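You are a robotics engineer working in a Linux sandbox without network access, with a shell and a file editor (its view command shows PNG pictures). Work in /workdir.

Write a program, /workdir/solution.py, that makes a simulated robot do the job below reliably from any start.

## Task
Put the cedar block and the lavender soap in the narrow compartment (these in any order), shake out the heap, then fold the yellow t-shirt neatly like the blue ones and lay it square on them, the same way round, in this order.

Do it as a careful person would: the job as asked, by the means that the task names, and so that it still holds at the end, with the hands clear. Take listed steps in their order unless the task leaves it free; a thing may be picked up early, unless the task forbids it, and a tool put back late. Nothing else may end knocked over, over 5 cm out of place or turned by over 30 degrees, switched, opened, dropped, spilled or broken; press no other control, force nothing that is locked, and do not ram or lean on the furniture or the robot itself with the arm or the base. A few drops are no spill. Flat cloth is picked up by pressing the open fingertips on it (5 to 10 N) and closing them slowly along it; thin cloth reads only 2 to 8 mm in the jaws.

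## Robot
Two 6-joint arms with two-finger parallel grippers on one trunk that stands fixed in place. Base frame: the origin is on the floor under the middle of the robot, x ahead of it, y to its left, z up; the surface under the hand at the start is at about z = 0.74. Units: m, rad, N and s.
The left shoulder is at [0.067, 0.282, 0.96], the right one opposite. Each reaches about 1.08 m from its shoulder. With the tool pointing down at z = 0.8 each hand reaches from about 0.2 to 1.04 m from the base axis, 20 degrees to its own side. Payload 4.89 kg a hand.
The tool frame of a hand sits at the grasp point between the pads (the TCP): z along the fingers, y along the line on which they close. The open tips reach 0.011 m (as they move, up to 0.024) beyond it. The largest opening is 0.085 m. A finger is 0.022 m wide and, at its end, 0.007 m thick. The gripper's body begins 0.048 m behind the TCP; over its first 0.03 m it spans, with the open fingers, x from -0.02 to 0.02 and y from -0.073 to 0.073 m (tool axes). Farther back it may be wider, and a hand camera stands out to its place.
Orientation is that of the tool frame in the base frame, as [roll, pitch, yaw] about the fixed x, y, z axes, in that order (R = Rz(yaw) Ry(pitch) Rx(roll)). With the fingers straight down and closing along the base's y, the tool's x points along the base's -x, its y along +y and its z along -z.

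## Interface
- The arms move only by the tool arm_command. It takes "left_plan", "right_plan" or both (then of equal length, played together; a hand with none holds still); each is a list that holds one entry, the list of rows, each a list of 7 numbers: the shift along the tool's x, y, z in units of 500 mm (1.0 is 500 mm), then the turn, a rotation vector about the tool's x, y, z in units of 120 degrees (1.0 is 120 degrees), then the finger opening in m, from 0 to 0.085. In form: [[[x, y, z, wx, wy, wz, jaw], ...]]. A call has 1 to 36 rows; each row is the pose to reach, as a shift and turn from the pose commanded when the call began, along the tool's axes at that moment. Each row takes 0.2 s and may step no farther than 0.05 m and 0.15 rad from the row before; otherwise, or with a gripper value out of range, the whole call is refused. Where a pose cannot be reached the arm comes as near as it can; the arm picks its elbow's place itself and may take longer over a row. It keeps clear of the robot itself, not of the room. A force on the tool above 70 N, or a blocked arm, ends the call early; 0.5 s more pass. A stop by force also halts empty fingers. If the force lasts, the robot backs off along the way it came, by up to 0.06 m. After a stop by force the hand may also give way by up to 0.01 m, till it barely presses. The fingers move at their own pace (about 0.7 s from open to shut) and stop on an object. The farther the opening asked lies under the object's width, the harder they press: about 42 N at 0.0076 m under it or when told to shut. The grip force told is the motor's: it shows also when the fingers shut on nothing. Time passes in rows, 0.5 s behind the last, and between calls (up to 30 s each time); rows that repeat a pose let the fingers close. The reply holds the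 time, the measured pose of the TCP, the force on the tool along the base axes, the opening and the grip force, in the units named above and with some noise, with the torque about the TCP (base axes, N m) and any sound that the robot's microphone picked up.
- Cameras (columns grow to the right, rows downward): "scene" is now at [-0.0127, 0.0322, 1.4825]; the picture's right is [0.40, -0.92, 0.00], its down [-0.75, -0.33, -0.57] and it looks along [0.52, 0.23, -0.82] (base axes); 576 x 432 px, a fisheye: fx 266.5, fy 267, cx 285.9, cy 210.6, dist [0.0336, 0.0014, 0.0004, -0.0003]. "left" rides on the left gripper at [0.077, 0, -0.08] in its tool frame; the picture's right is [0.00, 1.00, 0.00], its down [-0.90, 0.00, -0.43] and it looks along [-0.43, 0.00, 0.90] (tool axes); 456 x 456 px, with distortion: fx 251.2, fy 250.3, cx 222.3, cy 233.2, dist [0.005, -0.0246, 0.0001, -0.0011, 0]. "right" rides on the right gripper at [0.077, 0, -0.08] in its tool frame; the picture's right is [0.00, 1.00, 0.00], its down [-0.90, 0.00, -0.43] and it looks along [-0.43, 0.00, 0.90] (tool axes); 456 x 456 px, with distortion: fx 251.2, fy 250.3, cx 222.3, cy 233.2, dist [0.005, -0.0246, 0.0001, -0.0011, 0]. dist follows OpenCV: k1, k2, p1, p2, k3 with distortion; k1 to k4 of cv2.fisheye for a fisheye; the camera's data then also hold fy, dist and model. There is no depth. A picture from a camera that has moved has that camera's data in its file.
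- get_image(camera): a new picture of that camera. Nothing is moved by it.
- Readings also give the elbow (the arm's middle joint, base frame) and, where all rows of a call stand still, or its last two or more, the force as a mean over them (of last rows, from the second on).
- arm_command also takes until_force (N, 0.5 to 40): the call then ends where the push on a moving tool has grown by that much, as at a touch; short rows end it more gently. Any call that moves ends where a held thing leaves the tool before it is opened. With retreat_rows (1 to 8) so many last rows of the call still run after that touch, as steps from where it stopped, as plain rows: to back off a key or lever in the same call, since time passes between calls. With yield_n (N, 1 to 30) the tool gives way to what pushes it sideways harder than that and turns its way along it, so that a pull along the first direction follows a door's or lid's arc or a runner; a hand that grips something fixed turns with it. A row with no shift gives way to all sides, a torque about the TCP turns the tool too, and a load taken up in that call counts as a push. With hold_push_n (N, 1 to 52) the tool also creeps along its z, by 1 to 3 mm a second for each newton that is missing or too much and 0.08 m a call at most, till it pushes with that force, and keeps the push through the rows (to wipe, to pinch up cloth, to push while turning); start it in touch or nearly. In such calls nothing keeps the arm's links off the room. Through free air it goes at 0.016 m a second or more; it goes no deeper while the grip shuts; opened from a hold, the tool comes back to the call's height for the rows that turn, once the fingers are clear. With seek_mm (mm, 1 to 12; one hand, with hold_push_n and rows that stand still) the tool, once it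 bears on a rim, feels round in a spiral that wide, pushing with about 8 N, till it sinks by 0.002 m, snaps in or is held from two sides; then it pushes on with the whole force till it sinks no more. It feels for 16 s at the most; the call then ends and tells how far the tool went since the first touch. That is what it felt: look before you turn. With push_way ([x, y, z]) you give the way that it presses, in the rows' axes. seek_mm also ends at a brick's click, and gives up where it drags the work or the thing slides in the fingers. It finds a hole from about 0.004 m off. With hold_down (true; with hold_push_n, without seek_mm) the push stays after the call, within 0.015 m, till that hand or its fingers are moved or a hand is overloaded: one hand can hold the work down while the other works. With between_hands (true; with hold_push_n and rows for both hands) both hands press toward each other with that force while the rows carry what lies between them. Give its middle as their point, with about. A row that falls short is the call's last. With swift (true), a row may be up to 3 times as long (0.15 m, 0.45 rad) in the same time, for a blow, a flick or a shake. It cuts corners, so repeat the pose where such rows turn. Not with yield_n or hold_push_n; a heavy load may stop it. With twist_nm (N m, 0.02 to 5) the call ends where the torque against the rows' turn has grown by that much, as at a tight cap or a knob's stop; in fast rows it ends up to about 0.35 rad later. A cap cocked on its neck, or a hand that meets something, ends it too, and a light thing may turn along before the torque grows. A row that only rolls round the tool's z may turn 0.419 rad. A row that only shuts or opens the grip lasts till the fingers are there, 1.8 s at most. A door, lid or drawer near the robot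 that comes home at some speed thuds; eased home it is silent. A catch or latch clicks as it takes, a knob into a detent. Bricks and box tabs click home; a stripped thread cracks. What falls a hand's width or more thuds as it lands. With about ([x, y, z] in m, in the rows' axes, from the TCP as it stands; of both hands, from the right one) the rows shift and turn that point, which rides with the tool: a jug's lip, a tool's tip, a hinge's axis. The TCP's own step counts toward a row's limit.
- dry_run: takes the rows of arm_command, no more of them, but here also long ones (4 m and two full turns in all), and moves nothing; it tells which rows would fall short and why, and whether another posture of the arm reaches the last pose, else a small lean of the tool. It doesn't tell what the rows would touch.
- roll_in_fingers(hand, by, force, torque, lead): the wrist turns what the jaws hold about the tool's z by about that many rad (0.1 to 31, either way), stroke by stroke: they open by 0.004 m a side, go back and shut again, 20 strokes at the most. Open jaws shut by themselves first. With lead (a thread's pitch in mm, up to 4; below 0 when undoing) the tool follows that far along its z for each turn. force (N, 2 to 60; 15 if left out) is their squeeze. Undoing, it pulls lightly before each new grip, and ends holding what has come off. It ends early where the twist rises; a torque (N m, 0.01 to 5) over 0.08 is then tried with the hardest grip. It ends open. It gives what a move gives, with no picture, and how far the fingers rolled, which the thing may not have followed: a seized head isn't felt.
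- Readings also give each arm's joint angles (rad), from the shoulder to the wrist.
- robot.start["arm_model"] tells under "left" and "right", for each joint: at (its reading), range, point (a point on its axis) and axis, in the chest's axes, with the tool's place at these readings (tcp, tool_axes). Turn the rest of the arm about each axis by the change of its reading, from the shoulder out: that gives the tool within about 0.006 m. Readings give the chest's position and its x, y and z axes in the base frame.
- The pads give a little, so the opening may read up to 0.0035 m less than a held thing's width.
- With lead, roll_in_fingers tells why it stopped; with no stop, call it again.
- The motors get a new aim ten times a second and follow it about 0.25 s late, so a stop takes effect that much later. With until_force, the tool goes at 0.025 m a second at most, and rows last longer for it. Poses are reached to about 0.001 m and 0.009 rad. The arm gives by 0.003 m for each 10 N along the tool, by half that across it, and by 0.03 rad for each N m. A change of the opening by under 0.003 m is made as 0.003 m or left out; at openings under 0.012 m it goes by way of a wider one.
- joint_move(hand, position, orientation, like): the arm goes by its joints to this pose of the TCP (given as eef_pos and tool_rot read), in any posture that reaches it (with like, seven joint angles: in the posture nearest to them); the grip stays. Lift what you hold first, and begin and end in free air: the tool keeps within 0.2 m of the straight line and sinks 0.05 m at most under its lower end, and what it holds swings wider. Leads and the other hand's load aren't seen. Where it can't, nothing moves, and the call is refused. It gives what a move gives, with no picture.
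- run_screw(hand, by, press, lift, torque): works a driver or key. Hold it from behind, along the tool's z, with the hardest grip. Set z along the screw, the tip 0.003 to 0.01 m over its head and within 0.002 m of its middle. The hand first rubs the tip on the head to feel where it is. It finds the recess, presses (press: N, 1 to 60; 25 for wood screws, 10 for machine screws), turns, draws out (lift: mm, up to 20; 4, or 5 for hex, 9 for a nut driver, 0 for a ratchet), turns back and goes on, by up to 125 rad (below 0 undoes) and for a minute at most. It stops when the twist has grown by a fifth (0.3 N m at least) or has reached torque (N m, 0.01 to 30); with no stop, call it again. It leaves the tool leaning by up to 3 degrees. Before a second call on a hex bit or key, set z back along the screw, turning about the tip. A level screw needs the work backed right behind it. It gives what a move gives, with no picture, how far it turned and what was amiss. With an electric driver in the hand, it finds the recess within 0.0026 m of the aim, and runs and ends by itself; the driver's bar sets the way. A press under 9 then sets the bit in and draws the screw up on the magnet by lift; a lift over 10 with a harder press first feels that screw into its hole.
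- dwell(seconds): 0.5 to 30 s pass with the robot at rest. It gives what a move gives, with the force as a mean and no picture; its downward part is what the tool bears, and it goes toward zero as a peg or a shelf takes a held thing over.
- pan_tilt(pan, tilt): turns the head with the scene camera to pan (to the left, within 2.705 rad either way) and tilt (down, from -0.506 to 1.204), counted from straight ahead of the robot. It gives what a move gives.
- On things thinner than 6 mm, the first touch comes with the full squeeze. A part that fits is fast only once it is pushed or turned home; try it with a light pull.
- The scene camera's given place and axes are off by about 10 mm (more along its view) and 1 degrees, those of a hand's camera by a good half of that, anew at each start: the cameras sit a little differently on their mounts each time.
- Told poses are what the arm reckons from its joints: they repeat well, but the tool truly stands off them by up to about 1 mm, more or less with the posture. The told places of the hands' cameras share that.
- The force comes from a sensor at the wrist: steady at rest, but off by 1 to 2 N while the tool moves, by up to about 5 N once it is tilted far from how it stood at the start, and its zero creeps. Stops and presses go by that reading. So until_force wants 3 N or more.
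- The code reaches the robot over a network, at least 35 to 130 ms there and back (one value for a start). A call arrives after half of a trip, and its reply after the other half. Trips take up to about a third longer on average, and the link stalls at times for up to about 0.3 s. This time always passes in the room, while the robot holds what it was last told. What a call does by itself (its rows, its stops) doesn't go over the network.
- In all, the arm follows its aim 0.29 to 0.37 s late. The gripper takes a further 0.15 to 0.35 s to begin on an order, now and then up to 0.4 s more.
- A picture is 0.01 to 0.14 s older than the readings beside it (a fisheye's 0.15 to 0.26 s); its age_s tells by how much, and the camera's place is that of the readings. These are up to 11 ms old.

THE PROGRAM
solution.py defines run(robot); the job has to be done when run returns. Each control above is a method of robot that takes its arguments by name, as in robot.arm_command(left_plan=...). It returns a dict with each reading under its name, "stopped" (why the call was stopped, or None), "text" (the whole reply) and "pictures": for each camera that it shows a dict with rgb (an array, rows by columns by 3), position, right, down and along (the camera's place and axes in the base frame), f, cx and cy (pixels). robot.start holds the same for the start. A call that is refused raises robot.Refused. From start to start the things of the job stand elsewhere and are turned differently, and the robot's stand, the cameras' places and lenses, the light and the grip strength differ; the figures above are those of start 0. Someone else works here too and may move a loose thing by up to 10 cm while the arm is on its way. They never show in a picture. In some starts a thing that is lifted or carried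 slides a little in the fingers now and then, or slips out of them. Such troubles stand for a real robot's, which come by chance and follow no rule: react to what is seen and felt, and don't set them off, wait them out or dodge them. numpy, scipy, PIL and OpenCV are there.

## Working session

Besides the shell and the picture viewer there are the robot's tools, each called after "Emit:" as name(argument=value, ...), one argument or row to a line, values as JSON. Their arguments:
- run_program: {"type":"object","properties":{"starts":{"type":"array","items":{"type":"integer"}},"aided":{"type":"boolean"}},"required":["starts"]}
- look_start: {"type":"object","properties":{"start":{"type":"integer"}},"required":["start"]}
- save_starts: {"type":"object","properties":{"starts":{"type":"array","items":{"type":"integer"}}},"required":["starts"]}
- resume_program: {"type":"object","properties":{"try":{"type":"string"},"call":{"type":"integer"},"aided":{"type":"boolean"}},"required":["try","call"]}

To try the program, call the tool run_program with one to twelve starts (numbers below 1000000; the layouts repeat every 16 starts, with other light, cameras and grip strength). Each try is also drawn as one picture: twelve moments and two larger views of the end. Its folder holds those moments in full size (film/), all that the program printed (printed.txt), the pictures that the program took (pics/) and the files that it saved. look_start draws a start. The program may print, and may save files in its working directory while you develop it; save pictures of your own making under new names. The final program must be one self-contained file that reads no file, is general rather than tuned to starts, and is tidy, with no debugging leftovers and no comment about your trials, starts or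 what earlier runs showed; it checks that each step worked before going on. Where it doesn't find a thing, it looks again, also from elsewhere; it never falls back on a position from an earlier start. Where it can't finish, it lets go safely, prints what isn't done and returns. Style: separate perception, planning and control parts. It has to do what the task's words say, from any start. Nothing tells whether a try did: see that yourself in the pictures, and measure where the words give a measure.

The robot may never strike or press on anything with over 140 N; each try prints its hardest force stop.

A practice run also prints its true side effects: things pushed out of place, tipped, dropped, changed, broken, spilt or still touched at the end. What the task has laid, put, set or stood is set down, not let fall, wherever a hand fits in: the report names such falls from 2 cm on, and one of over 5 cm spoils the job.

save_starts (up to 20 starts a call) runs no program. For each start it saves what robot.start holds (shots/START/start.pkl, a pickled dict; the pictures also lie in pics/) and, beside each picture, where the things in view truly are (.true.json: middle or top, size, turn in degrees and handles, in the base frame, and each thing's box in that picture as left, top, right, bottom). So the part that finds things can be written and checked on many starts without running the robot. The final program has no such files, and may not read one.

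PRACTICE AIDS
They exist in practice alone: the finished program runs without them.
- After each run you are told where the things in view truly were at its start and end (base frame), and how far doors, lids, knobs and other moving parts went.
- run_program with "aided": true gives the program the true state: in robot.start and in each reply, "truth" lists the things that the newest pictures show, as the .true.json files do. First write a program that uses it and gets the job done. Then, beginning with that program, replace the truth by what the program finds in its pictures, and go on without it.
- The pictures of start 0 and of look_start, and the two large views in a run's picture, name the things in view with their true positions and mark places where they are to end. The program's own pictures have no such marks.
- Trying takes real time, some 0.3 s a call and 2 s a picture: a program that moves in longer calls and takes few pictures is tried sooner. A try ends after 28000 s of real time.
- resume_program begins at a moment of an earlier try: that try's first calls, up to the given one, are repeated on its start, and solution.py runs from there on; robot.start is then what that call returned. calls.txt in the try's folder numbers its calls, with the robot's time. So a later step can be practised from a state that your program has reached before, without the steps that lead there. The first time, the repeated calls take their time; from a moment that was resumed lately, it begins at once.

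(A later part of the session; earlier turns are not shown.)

```bash
cd /workdir/src; cat e_job.py; cat hook.py variants.py
```

```text
# ---------------------------------------------------------------------------------------------
# The job
# ---------------------------------------------------------------------------------------------

BLOCKS = ("lavender soap", "cedar block")


class Job:
    def __init__(self, robot):
        self.arms = Arms(robot)
        self.pictures = robot.start["pictures"]
        self.mount = np.zeros(6)
        self.scene = None
        self.heap = None
        self.blocks = {}
        self.wrong_ends = 0

    def attempt(self, step, *arguments, tries=TRIES):
        """Runs a step, which looks afresh each time, until it goes through without trouble."""
        for _ in range(tries):
            try:
                return step(*arguments)
            except Trouble as trouble:
                last = trouble
                self.recover(trouble)
        raise last

    def recover(self, trouble):
        print("Trying again:", trouble)
        self.arms.let_go(self.scene)

    # Looking

    def snap(self, point, height, twist=0.0, back=0.0):
        aside = {} if self.arms.holds("right") else {"right": PARKED["right"]}
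        self.arms.travel({"left": viewpoint(point, height, twist, back), **aside})
        return self.arms.picture("left")

    def look(self, point, height, twist=0.0, back=0.0):
        return View(self.snap(point, height, twist, back), self.mount)

    def seek(self, what, finder, point, height):
        """Looks at a point, and from other sides too, until the finder gives something."""
        for higher, twist in ((0, 0), (0.04, -0.9), (0.08, 0.9)):
            found = finder(self.look(point, height + higher, twist))
            if found is not None:
                return found
        raise Trouble(f"{what} cannot be seen")

    def survey(self):
        """Calibrates the left camera and finds the pile, the tray and the table's edge."""
        rough = find_roughly(View(self.pictures["scene"]))
        for pan in (0.0, -0.4, 0.4):
            if rough is None:
                self.arms.travel(PARKED)
                self.arms.turn_head(pan, 0.75)
                rough = find_roughly(View(self.arms.picture("scene")))
        if rough is None:
            raise Trouble("the heap and the pile cannot be seen")
        heap, pile = rough
        between = (heap + pile) / 2
        stations = [(between, 0.46, 0.3, 0.05), (between, 0.3, 0, 0.22), (heap, 0.36, -1.2, 0.1), (heap, 0.4, 0.9, 0.1),
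                    (pile, 0.37, 1.2, 0), (pile, 0.46, 0, 0), (pile, 0.37, -1.2, 0)]
        self.mount = calibrate([self.pictures["left"]] + [self.snap(*station) for station in stations])
        pile = self.see_pile(pile)
        tray, compartment = self.seek("the tray", lambda view: find_tray(view, pile), pile.origin, 0.37)
        edge = self.seek("the table's edge", lambda view: find_table_edge(view, tray), tray.at(-0.36, -0.14), 0.44)
        self.scene = Scene(pile, tray, compartment, edge)

    def see_pile(self, near):
        return self.seek("the blue pile", lambda view: find_pile(view, near), near, 0.37)

    def see_shirt(self, y, height=0.46):
        """The shirt on the table, seen from over a point so far from the table's edge."""
        def finder(view):
            shirt = find_shirt([view], self.scene)
            return shirt and (shirt, view)
        return self.seek("the yellow t-shirt", finder, self.scene.edge.at(-0.39, y), height)

    # The blocks

    def locate_blocks(self, wanted):
        """Looks over the table and the tray for the blocks, until the wanted one is found."""
        tray = self.scene.tray
        for x, y in ((-0.25, -0.08), (-0.04, -0.1), (-0.38, 0.02), (-0.2, 0.16)):
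            view = self.look(tray.at(x, y), 0.34)
            if self.heap is None:
                self.heap = find_shirt([view], self.scene)
            found = {name: find_block(view, name, self.scene, tray.at(x, y), 0.22) for name in BLOCKS}
            self.blocks.update({name: block for name, block in found.items() if block})
            if found[wanted]:
                return
        raise Trouble(f"the {wanted} cannot be seen")

    def measure_block(self, name):
        """Measures a block from straight above."""
        for _ in range(TRIES):
            expected = self.blocks[name].origin
            view = self.look(expected, 0.24, 0.6)
            found = {other: find_block(view, other, self.scene, expected, 0.14) for other in BLOCKS}
            self.blocks.update({other: block for other, block in found.items() if block})
            if not found[name]:
                self.locate_blocks(name)
            elif np.linalg.norm(found[name].origin - expected) < 0.03:
                break
        return self.blocks[name]

    def grip_block(self, name, grip):
        arms, block = self.arms, self.blocks[name]
        arms.move({"left": grip.aim._replace(tip=grip.aim.tip + 0.11 * UP)},
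                  {"left": grip.aim._replace(tip=grip.aim.tip + 0.05 * UP)})
        seen = find_block(View(arms.picture("left"), self.mount), name, self.scene, block.origin, 0.14)
        if seen and np.linalg.norm(seen.origin - block.origin) > 0.006:
            self.blocks[name] = seen
            raise Trouble(f"the {name} has moved")
        if arms.sink("left", grip.aim.tip[2]) > 0.004:
            raise Trouble(f"a finger met something beside the {name}")
        arms.set_jaws({"left": grip.width - 0.015})
        if abs(arms.gap("left") - grip.width) > 0.006:
            arms.set_jaws({"left": grip.aim.opening})
            raise Trouble(f"the fingers did not close on the {name} alone")

    def set_block_down(self, name, grip, place):
        """Carries the held block to its place and lets go of it there, unless it lands on something."""
        arms, floor = self.arms, self.scene.floor_at(place.origin)
        arms.move(*carry_block(grip, arms.aims()["left"].tip, place, self.scene), step=0.035)
        if arms.sink("left", floor - 0.003) > 0.018:
            return False
        arms.set_jaws({"left": grip.aim.opening})
        arms.move({"left": Aim(arms.aims()["left"].tip + 0.1 * UP)})
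        self.blocks[name] = place
        return True

    def stow_block(self, name):
        """Puts a block in the compartment, by way of a free spot if its ends cannot be gripped."""
        scene = self.scene
        for _ in range(TRIES):
            block = self.measure_block(name)
            neighbours = [other for key, other in self.blocks.items() if key != name]
            others = neighbours + ([self.heap] if self.heap else [])
            ends, sides = (block_grip(block, scene, others, lengthwise) for lengthwise in (True, False))
            if in_compartment(block, scene) and (leaves_room(block, scene) or ends.room < 0.002):
                return
            grip = ends if ends.room > min(0.002, sides.room) else sides
            self.grip_block(name, grip)
            places = slots(scene, neighbours) * (grip is ends) + [free_spot(block, scene, others)]
            if not any(self.set_block_down(name, grip, place) for place in places):
                raise Trouble(f"there is no room to set the {name} down")
        raise Trouble(f"the {name} does not go into the compartment")

    def stow_blocks(self):
        for name in BLOCKS * 2:
            if name not in self.blocks:
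                self.attempt(self.locate_blocks, name)
            if not in_compartment(self.blocks[name], self.scene):
                self.attempt(self.stow_block, name, tries=2 * TRIES)

    # The shirt

    def shake_by_ends(self, shirt):
        """Shakes the heap out by two ends. Held by its sleeves it comes to lie with the collar part folded back."""
        arms = self.arms
        heap = find_shirt([self.look(shirt.middle, 0.36, -1.0, 0.12), self.look(shirt.middle, 0.36)], self.scene)
        if heap is None:
            raise Trouble("the heap cannot be seen")
        self.wrong_ends += heap.area > 0.07
        arms.pinch(pinch_aims(end_pinches(heap, self.wrong_ends), self.scene.tray))
        arms.carry([shifted(arms.aims(), 0.08 * UP - 0.02 * BASE.ex), hang_by_ends(arms.aims())])
        arms.spread(SLEEVE_SPAN - 0.06)
        arms.carry(shake(arms.aims(), 0.08), swift=True)
        span = arms.spread(SLEEVE_SPAN)
        arms.carry(lay_from_ends(arms.aims(), span, self.scene.tray))
        arms.release(0.03, -0.02 * BASE.ex + 0.02 * UP)

    def shake_by_side(self, outline, turn_over):
        """Shakes the shirt by its near side and lays it along the table's edge."""
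        arms, edge = self.arms, self.scene.edge
        hold = SideHold(outline, edge)
        arms.pinch(pinch_aims(hold.pinches, self.scene.tray))
        arms.carry([shifted(arms.aims(), 0.08 * UP), hold.hang()])
        span = arms.spread(SIDE_SPAN)
        arms.carry(shake(arms.aims(), 0.1), swift=True)
        if turn_over:
            arms.carry(hold.lay_turned(span))
            arms.release(0.04, 0.02 * UP)
        else:
            arms.carry(hold.lay(span))
            if SIDE_END:
                arms.draw("right", (SIDE_END - SIDE_SPAN) * edge.ex)
            arms.release(0.045, -0.02 * edge.ey + 0.008 * UP)

    def pull_smooth(self, outline):
        """Pulls a pleat out from between the hem and a shoulder."""
        arms, edge = self.arms, self.scene.edge
        pinches, way = pull_pinches(outline)
        arms.pinch(pinch_aims(pinches, self.scene.tray))
        arms.carry([shifted(arms.aims(), 0.012 * UP)])
        room = np.clip(-0.195 - edge.local(arms.aims()["right"].tip)[0], 0.005, 0.1)
        if not arms.draw("right", room * way):
            arms.draw("left", -0.06 * edge.ex)
        arms.release(0.04, 0.008 * UP)

    def shake_out(self):
        """Works on the shirt until it lies open, smooth and face down along the table's edge."""
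        done = []
        for _ in range(4 * TRIES):
            try:
                shirt, view = self.see_shirt(0.21, 0.47)
                outline = Outline(shirt, self.scene.edge)
                move = next_move(outline, print_showing(view, shirt), done)
                if move is None:
                    return
                if move == "ends":
                    self.shake_by_ends(shirt)
                elif move == "pull":
                    self.pull_smooth(outline)
                else:
                    self.shake_by_side(outline, move == "turn")
                done.append(move)
            except Trouble as trouble:
                self.recover(trouble)
                done.append("failed")
        raise Trouble("the shirt does not lie flat")

    def fold_side(self, side):
        """Turns the near (-1) or the far (1) side, with its sleeve, onto the back, and trims that fold.

        The near side is first drawn to the table's edge, which brings the far side within reach.
        """
        arms, edge = self.arms, self.scene.edge
        outline = Outline(self.see_shirt(0.175 - 0.025 * side, 0.44)[0], edge).centre_on_neck({side, 1})
        frame = outline.frame if side > 0 else fold_line_on_edge(outline, edge)
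        pinches, places = flap_pinches(outline, side)
        grips = pinch_aims(pinches, self.scene.tray)
        draw, over = fold_flap(grips, places, frame, side)
        arms.pinch(grips)
        arms.carry([shifted(arms.aims(), 0.015 * UP)] + draw, step=0.025)
        arms.carry(over)
        inward = -side * frame.ey
        arms.release(0.04, FLAP_SWEEP * inward + 0.008 * UP, ["left"])
        shirt = find_shirt([self.look(frame.at(0.3, side * 0.12), 0.36)], self.scene)
        excess = shoulder_width(shirt, frame, side) - SHOULDER if shirt else 0
        print("excess", round(excess, 3))
        if excess > 0.002:
            sleeve = arms.aims()["right"].tip
            pulled = sleeve + min(2 * excess, 0.07) * inward
            arms.move({"right": Aim((sleeve + pulled) / 2 + 0.012 * UP)}, {"right": Aim(pulled)}, step=0.015)
        arms.release(0.04, FLAP_SWEEP * inward + 0.008 * UP, ["right"])

    def fold_sides(self):
        for side in (-1, 1):
            self.attempt(self.fold_side, side)

    def lay_strip(self):
        arms, pile = self.arms, self.scene.pile
        strip = Strip(Outline(self.see_shirt(0.13, 0.42)[0], self.scene.edge).centre_on_sides())
        arms.pinch(strip.grips)
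        arms.carry(strip.hang(pile))
        arms.carry(strip.lay_lower_half(pile))
        arms.carry(strip.lay_upper_half(pile))
        arms.release(0.04, 0.035 * pile.ey)

    def stack(self):
        self.scene = self.scene._replace(pile=self.attempt(self.see_pile, self.scene.pile.origin))
        self.attempt(self.lay_strip)
        pile = self.scene.pile
        packet = self.seek("the folded t-shirt", lambda view: find_packet(view, pile), pile.origin, 0.4)
        x, y = pile.local(packet.outline).T
        print("Edges:", np.round([x.min(), x.max(), y.min(), y.max()], 3))
        self.arms.travel(PARKED)


def run(robot):
    job = Job(robot)
    steps = [("find the things", lambda: job.attempt(job.survey)),
             ("put the block and the soap in the narrow compartment", job.stow_blocks),
             ("shake out the heap", job.shake_out),
             ("fold the t-shirt's sides", job.fold_sides),
             ("lay it folded and square on the pile", job.stack)]
    for index, (_, step) in enumerate(steps):
        try:
            step()
        except Trouble as trouble:
            job.arms.let_go(job.scene)
            print(f"Stopped: {trouble}. Not done:", "; ".join(name for name, _ in steps[index:]))
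            return
    print("Done.")


# ======== development hook (not part of the final program) ========
import time as _time, traceback as _tb, sys as _sys, builtins as _b
np.set_printoptions(precision=3, suppress=True, linewidth=200)
_t0 = _time.time()
def log(*a):
    with open('log.txt', 'a') as f: _b.print(*a, file=f)
def print(*a): log('PRINT', *a); _b.print(*a)
_J = {}
def _wrap(cls, name, after=None, before=None):
    f = getattr(cls, name)
    def g(self, *a, **k):
        if before: before(self, *a, **k)
        r = f(self, *a, **k)
        if after: after(self, r, *a, **k)
        return r
    setattr(cls, name, g)
def _caller():
    return '/'.join(f.name for f in _tb.extract_stack() if hasattr(Job, f.name) and f.name not in ('attempt', '__init__', 'snap', 'look', 'seek'))
def _played(self, r, rows, hands, **o):
    s = self.state; c = _caller()
    if 'survey' in c and not r: return
    extra = [l[:160] for l in s['text'].split('\n') if not l.startswith(('left_', 'right_', 'chest', 'head', 'clock', 'stops so')) and 'allow a turn' not in l and l]
    log(f"t={s['clock']:.1f} real={_time.time()-_t0:.0f} {c.split('/')[-1]} n={len(rows)}", o, *[f"{h[0]}:{self.aims()[h].tip} F{np.round(s[h+'_wrist_force'],0)} gap {s[h+'_finger_gap']:.4f}" for h in hands], r or '', extra or '')
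_wrap(Arms, 'play', _played)
def _shirt(self, r, cam):
    sc = _J['job'].scene
    for t in self.state.get('truth', []):
        if t['name'] == 'yellow t-shirt' and sc and 'stow' not in _caller():
            F = sc.pile if sc.tray.distance(np.array(t['centre'])) < 0 else sc.edge
            log('   TRUE', _caller().split('/')[-1], *[np.r_[F.local(np.array(p)), p[2]] for p in t['own_corners'] + [t['neck']]], 'open', t['lies_open'], 'top', t['top_z'], 'corners', *F.local(np.array(t['corners']))); break
_wrap(Arms, 'picture', _shirt)
def _outline(o, r, *a):
    e = _J['job'].scene.edge
    log('   OUTLINE', _caller().split('/')[-1], 'hem', e.local(o.frame.origin), 'ang %.1f len %.3f area %.4f neck %s' % (np.degrees(wrap(o.frame.angle - e.angle)), o.length, o.blob.area, o.neck is not None and o.frame.local(o.neck)),
        *[np.array([o.side(x, s) for x in np.arange(0.02, o.length - 0.02, 0.04)]) for s in (-1, 1)])
_wrap(Outline, '__init__', _outline); _wrap(Outline, 'centre_on_neck', _outline); _wrap(Outline, 'centre_on_sides', _outline)
_wrap(Arms, 'spread', lambda self, r, *a: log('   SPAN %.3f' % r))
def _stacked(self, r):
    p, arms = self.scene.pile, self.arms
    for x in (-0.07, 0.07): self.look(p.at(x, 0), 0.3)
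    self.look(p.origin, 0.4)
    arms.travel(PARKED)
_wrap(Job, 'stack', _stacked)
_nm = next_move
def next_move(o, front, done):
    r = _nm(o, front, done)
    try: log('   MOVE', r, 'area %.3f len %.3f shoulders %.3f %.3f hem %s front %s neck %s' % (o.blob.area, o.length, o.shoulder(-1), o.shoulder(1), o.shows_hem(), front, o.neck is not None))
    except Trouble: log('   MOVE', r)
    if FLIP and done == ['ends', 'side']: r = 'turn'
    if r is None: _b.print('moves', *done)
    return r
FLIP = False
_wrap(Job, 'shake_out', None, lambda self: self.arms.turn_head(0.05, 0.7))
_pa = pinch_aims
def pinch_aims(p, tray):
    r = _pa(p, tray); e = _J['job'].scene.edge
    log('   PINCH', *[f"{h} {e.local(p[h].point)} twist {wrap(lean_and_heading(h, r[h])[1] - p[h].heading):.2f} tilt {np.linalg.norm(lean_and_heading(h, r[h])[0]):.2f}" for h in HANDS]); return r
def _carried(self, r, legs, **o):
    c = _caller()
    if o.get('swift') or 'lay_strip' in c:
        self.picture('scene')
_wrap(Arms, 'carry', _carried)
def _keep(self, r):
    import pickle
    pickle.dump({'mount': self.mount, **{k: (f.origin, f.angle, f.size) for k, f in self.scene._asdict().items()}}, open('scene.pkl', 'wb'))
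_wrap(Job, 'survey', _keep)
_wrap(Job, '__init__', lambda self, r, robot: _J.update(job=self))
_wrap(Job, 'grip_block', None, lambda self, name, g: log('   GRIP', name, self.blocks[name].origin, self.blocks[name].size, 'room %.3f width %.3f' % (g.room, g.width), g.offset))
_run = run
def layout(robot):
    x = np.array(robot.start['left_eef_pos'][:2] + robot.start['right_eef_pos'][:2]) if isinstance(robot.start['left_eef_pos'], list) else np.r_[robot.start['left_eef_pos'][:2], robot.start['right_eef_pos'][:2]]
    heap, pile = find_roughly(View(robot.start['pictures']['scene']))
    for t in robot.start.get('truth', []):
        if t['name'] == 'wardrobe tray':
            return int(np.argmin(np.linalg.norm(np.array([(0.493,-0.192),(0.459,-0.234),(0.453,-0.233),(0.563,-0.12),(0.636,-0.125),(0.523,-0.163),(0.577,-0.055),(0.569,-0.212),(0.55,-0.017),(0.564,-0.043),(0.488,-0.127),(0.535,-0.153),(0.588,-0.123),(0.629,-0.127),(0.497,-0.123),(0.493,-0.112)]) - t['centre'][:2], axis=1)))
VARIANTS = {}
def run(robot):
    v = VARIANTS.get(layout(robot), {}); globals().update(v); log('VARIANT', v)
    try: _run(robot)
    except Exception:
        log(_tb.format_exc()); _b.print('EXC', _tb.format_exc()[-300:])
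    _J['job'].arms.picture('scene')
N=dict(SIDE_END=0); U=dict(UNTWIST=1.5); F=dict(FLAT=0.418)
VARIANTS = {0: {}, 1: F, 2: U, 3: {**N, **F}, 4: {}, 5: dict(SIDE_END=0.34), 6: dict(FLIP=True), 8: {**U, **F}, 9: dict(SIDE_SPAN=0.285), 11: dict(SIDE_DROP=0.07, SIDE_RISE=0.07), 13: U, 15: dict(SIDE_SPAN=0.312)}
```

```bash
cd /workdir; ls; ls dev; ls -d runs/* 2>/dev/null | tail -5; cat dev/ed.py; cat dev/fin.py; cat dev/mv.py; cat dev/sp.py; cat dev/ev.py
```

```text
dev
pics
runs
shots
solution.py
src
start0
bl.py
blcmp.py
cal.py
crop.py
e1.py
e2.py
e3.py
e4.py
e5.py
e6.py
e7.py
e8.py
e9.py
ed.py
edges.py
ev.py
fin.py
gaps.sh
geo.py
hs.py
lg.sh
lib0.py
mock.py
mock2.py
mv.py
pin.py
seq.py
sh.py
sheet.py
sol015.py
sol016.py
sp.py
st.py
st2.py
st3.py
stA.py
stB.py
stC.py
t1.py
t2.py
t3.py
tv.py
runs/017_start111
runs/017_start96
runs/017_start97
runs/017_start98
runs/017_start99
def sub(path, old, new):
    path='/workdir/src/'+path; s=open(path).read(); assert s.count(old)==1,(path,s.count(old),old[:60]); open(path,'w').write(s.replace(old,new))
def between(path, a, b, new):
    path='/workdir/src/'+path; s=open(path).read(); i=s.index(a); j=s.index(b,i); open(path,'w').write(s[:i]+new+s[j:])
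"""fin.py RUN [starts]: last strip view and the final packet, per start"""
from ev import *
ims=[]
for s,d in dirs(sys.argv[1],[int(a) for a in sys.argv[2:]]):
    m,sc=scene(d); fs=sorted(glob.glob(d+'/pics/*_left.png'))
    ps=[loadpic(f) for f in fs]
    hi=[(f,p) for f,p in zip(fs,ps) if p['along'][2]<-0.9 and p['position'][2]>1.09]
    strip=[f for f,p in hi if sc.edge.local(p['position'])[0]<-0.25][-1]
    a=td(strip,sc.edge,m,(-0.66,-0.14),(-0.02,0.26),res=0.00114,step=0)
    b=td(fs[-1],sc.pile,m,(-0.16,0.16),(-0.16,0.16),z=0.8,res=0.0007,step=0)
    x,y=sc.pile.size/2; cv2.rectangle(b,(int((0.16-x)/0.0007),int((0.16-y)/0.0007)),(int((0.16+x)/0.0007),int((0.16+y)/0.0007)),(255,0,0),1)
    ims.append(np.vstack([a[:,:456],b[:,:456]]))
tile(ims,4 if len(ims)>6 else 3)
"""mv.py RUN start:i,j,k ...: the views on which the moves were chosen (0 = the heap)"""
from ev import *
ims=[]
for a in sys.argv[2:]:
    s,idx=a.split(':'); d=f'/workdir/runs/{sys.argv[1]}_start{s}'; m,sc=scene(d)
    fs=[f for f in sorted(glob.glob(d+'/pics/*_left.png'),key=lambda f:int(f.split('/')[-1].split('_')[0])) if int(f.split('/')[-1].split('_')[0])>20]
    want=S.viewpoint(sc.edge.at(-0.39,0.21),0.47); P=want.tip+want.axes@S.CAMERA
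    hi=[f for f in fs if np.linalg.norm(loadpic(f)['position']-P)<0.012]
    for i in idx.split(','):
        if int(i)<len(hi): ims.append(td(hi[int(i)],sc.edge,m,(-0.72,-0.1),(-0.04,0.53),res=0.0022,step=0,label=f'{s}:{i}'))
tile(ims,5)
"""sp.py RUN starts: strip top with the fingers' footprints"""
from ev import *
ims=[]
for s,d in dirs(sys.argv[1],[int(a) for a in sys.argv[2:]]):
    m,sc=scene(d); fs=sorted(glob.glob(d+'/pics/*_left.png'))
    L=open(d+'/log.txt').read(); S2=load(); S2.__dict__.update(eval(re.findall(r'VARIANT (.*)',L)[0]))
    ps=[loadpic(f) for f in fs]
    hi=[(f,p) for f,p in zip(fs,ps) if p['along'][2]<-0.9 and p['position'][2]>1.09]
    f=[f for f,p in hi if sc.edge.local(p['position'])[0]<-0.25][-1]
    o=S2.Outline(S2.find_shirt([view(f,m)],sc),sc.edge); st=S2.Strip(o)
    xr,yr,res=(0.25,0.47),(-0.13,0.13),0.0005
    a=td(f,o.frame,m,xr,yr,res=res,step=0)
    px=lambda p:(int((p[0]-xr[0])/res),int((yr[1]-p[1])/res))
    for h,g in st.grips.items():
        c=o.frame.local(g.tip)
        for sg in (-1,1): cv2.rectangle(a,px(c+[sg*g.opening/2,-0.011]),px(c+[sg*(g.opening/2+0.007),0.011]),(255,0,0),1)
    cv2.line(a,px((0.25,0)),px((0.47,0)),(0,0,255),1)
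    ims.append(a)
tile(ims,4)
"""edge-frame top-down views of a run's left pictures, with calibration: ev.py RUN starts 'picture numbers per start as negative indices'"""
import sys,glob,re,pickle,importlib.util
from geo import *
from tv import tile
def load(path='/workdir/solution.py'):
    src=open(path).read().split('# ======== development hook')[0]
    import types; m=types.ModuleType('S'); exec(src,m.__dict__); return m
S=load()
def scene(d):
    k=pickle.load(open(d+'/scene.pkl','rb'))
    return k['mount'],S.Scene(*[S.Frame(*k[n]) for n in S.Scene._fields])
def view(f,mount):
    return S.View(loadpic(f),mount if 'left' in f else np.zeros(6))
def td(f,frame,mount,xr,yr,z=0.745,res=0.0014,step=0.1,label=None):
    v=view(f,mount)
    X,Y=np.meshgrid(np.arange(xr[0],xr[1],res),np.arange(yr[1],yr[0],-res))
    c,r=v.project(frame.at(X,Y,z))
    im=cv2.remap(v.picture['rgb'],c.astype(np.float32),r.astype(np.float32),cv2.INTER_CUBIC)
    if step: im=grid(im,xr,yr,res,step)
    cv2.putText(im,label or (f.split('/')[-3][4:]+' '+f.split('/')[-1][:-4]),(40,im.shape[0]-6),0,0.5,(0,0,255),1); return im
def dirs(run,starts=None):
    for d in sorted(glob.glob(f'/workdir/runs/{run}_*'),key=lambda d:int(re.findall(r'start(\d+)',d)[0])):
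        s=int(re.findall(r'start(\d+)',d)[0])
        if not starts or s in starts: yield s,d
if __name__=='__main__':
    ims=[]
    for s,d in dirs(sys.argv[1],[int(a) for a in sys.argv[3:]]):
        m,sc=scene(d); fs=sorted(glob.glob(d+'/pics/*_left.png'))
        for i in sys.argv[2].split(','): ims.append(td(fs[int(i)],sc.edge,m,(-0.72,-0.08),(-0.05,0.5)))
    tile(ims)
```

```bash
cd /workdir/dev; sed -i 's/o=S2.Outline(S2.find_shirt(\[view(f,m)\],sc),sc.edge); st/o=S2.Outline(S2.find_shirt([view(f,m)],sc),sc.edge).centre_on_sides(); st/' sp.py; python sp.py 017 97 98 99 101 102 104 109 111
```

```text
(no output)
```

View /workdir/pics/s.png

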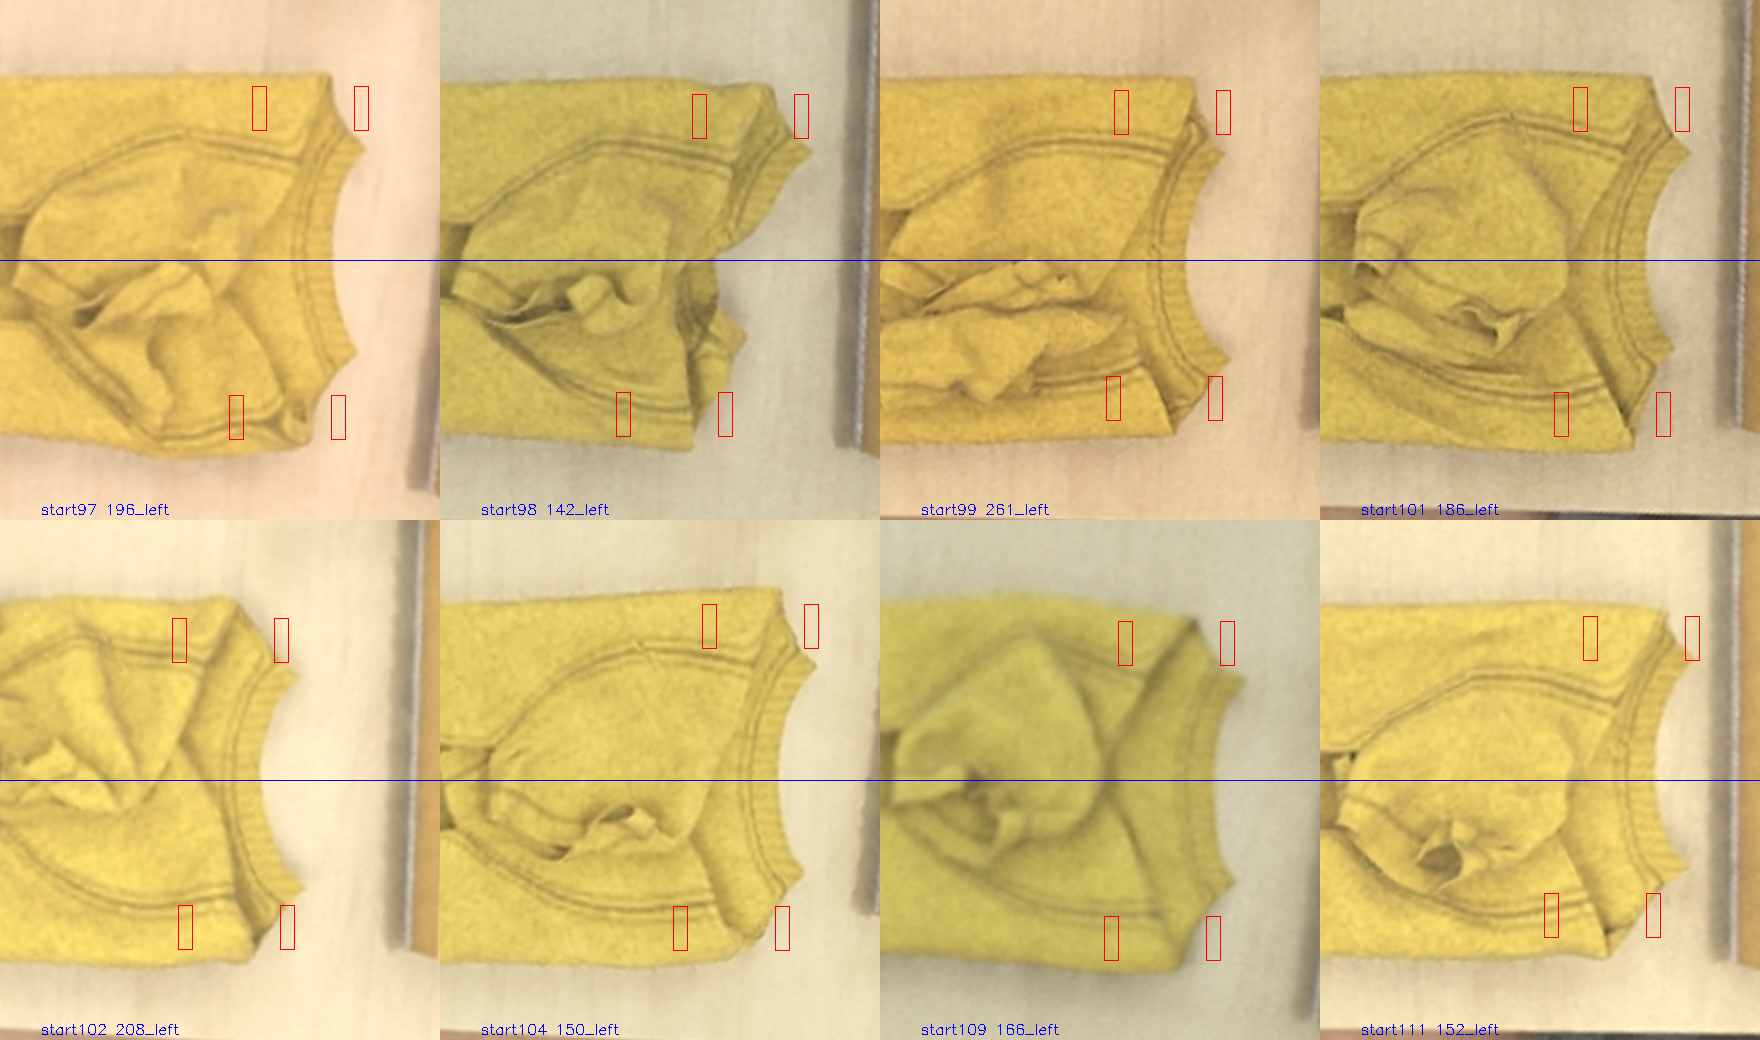

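```bash
cd /workdir/dev; python fin.py 016; cp ../pics/s.png ../pics/s16.png; python fin.py 017 97 98 99 101 102 104 109 111
```

```text
(no output)
```

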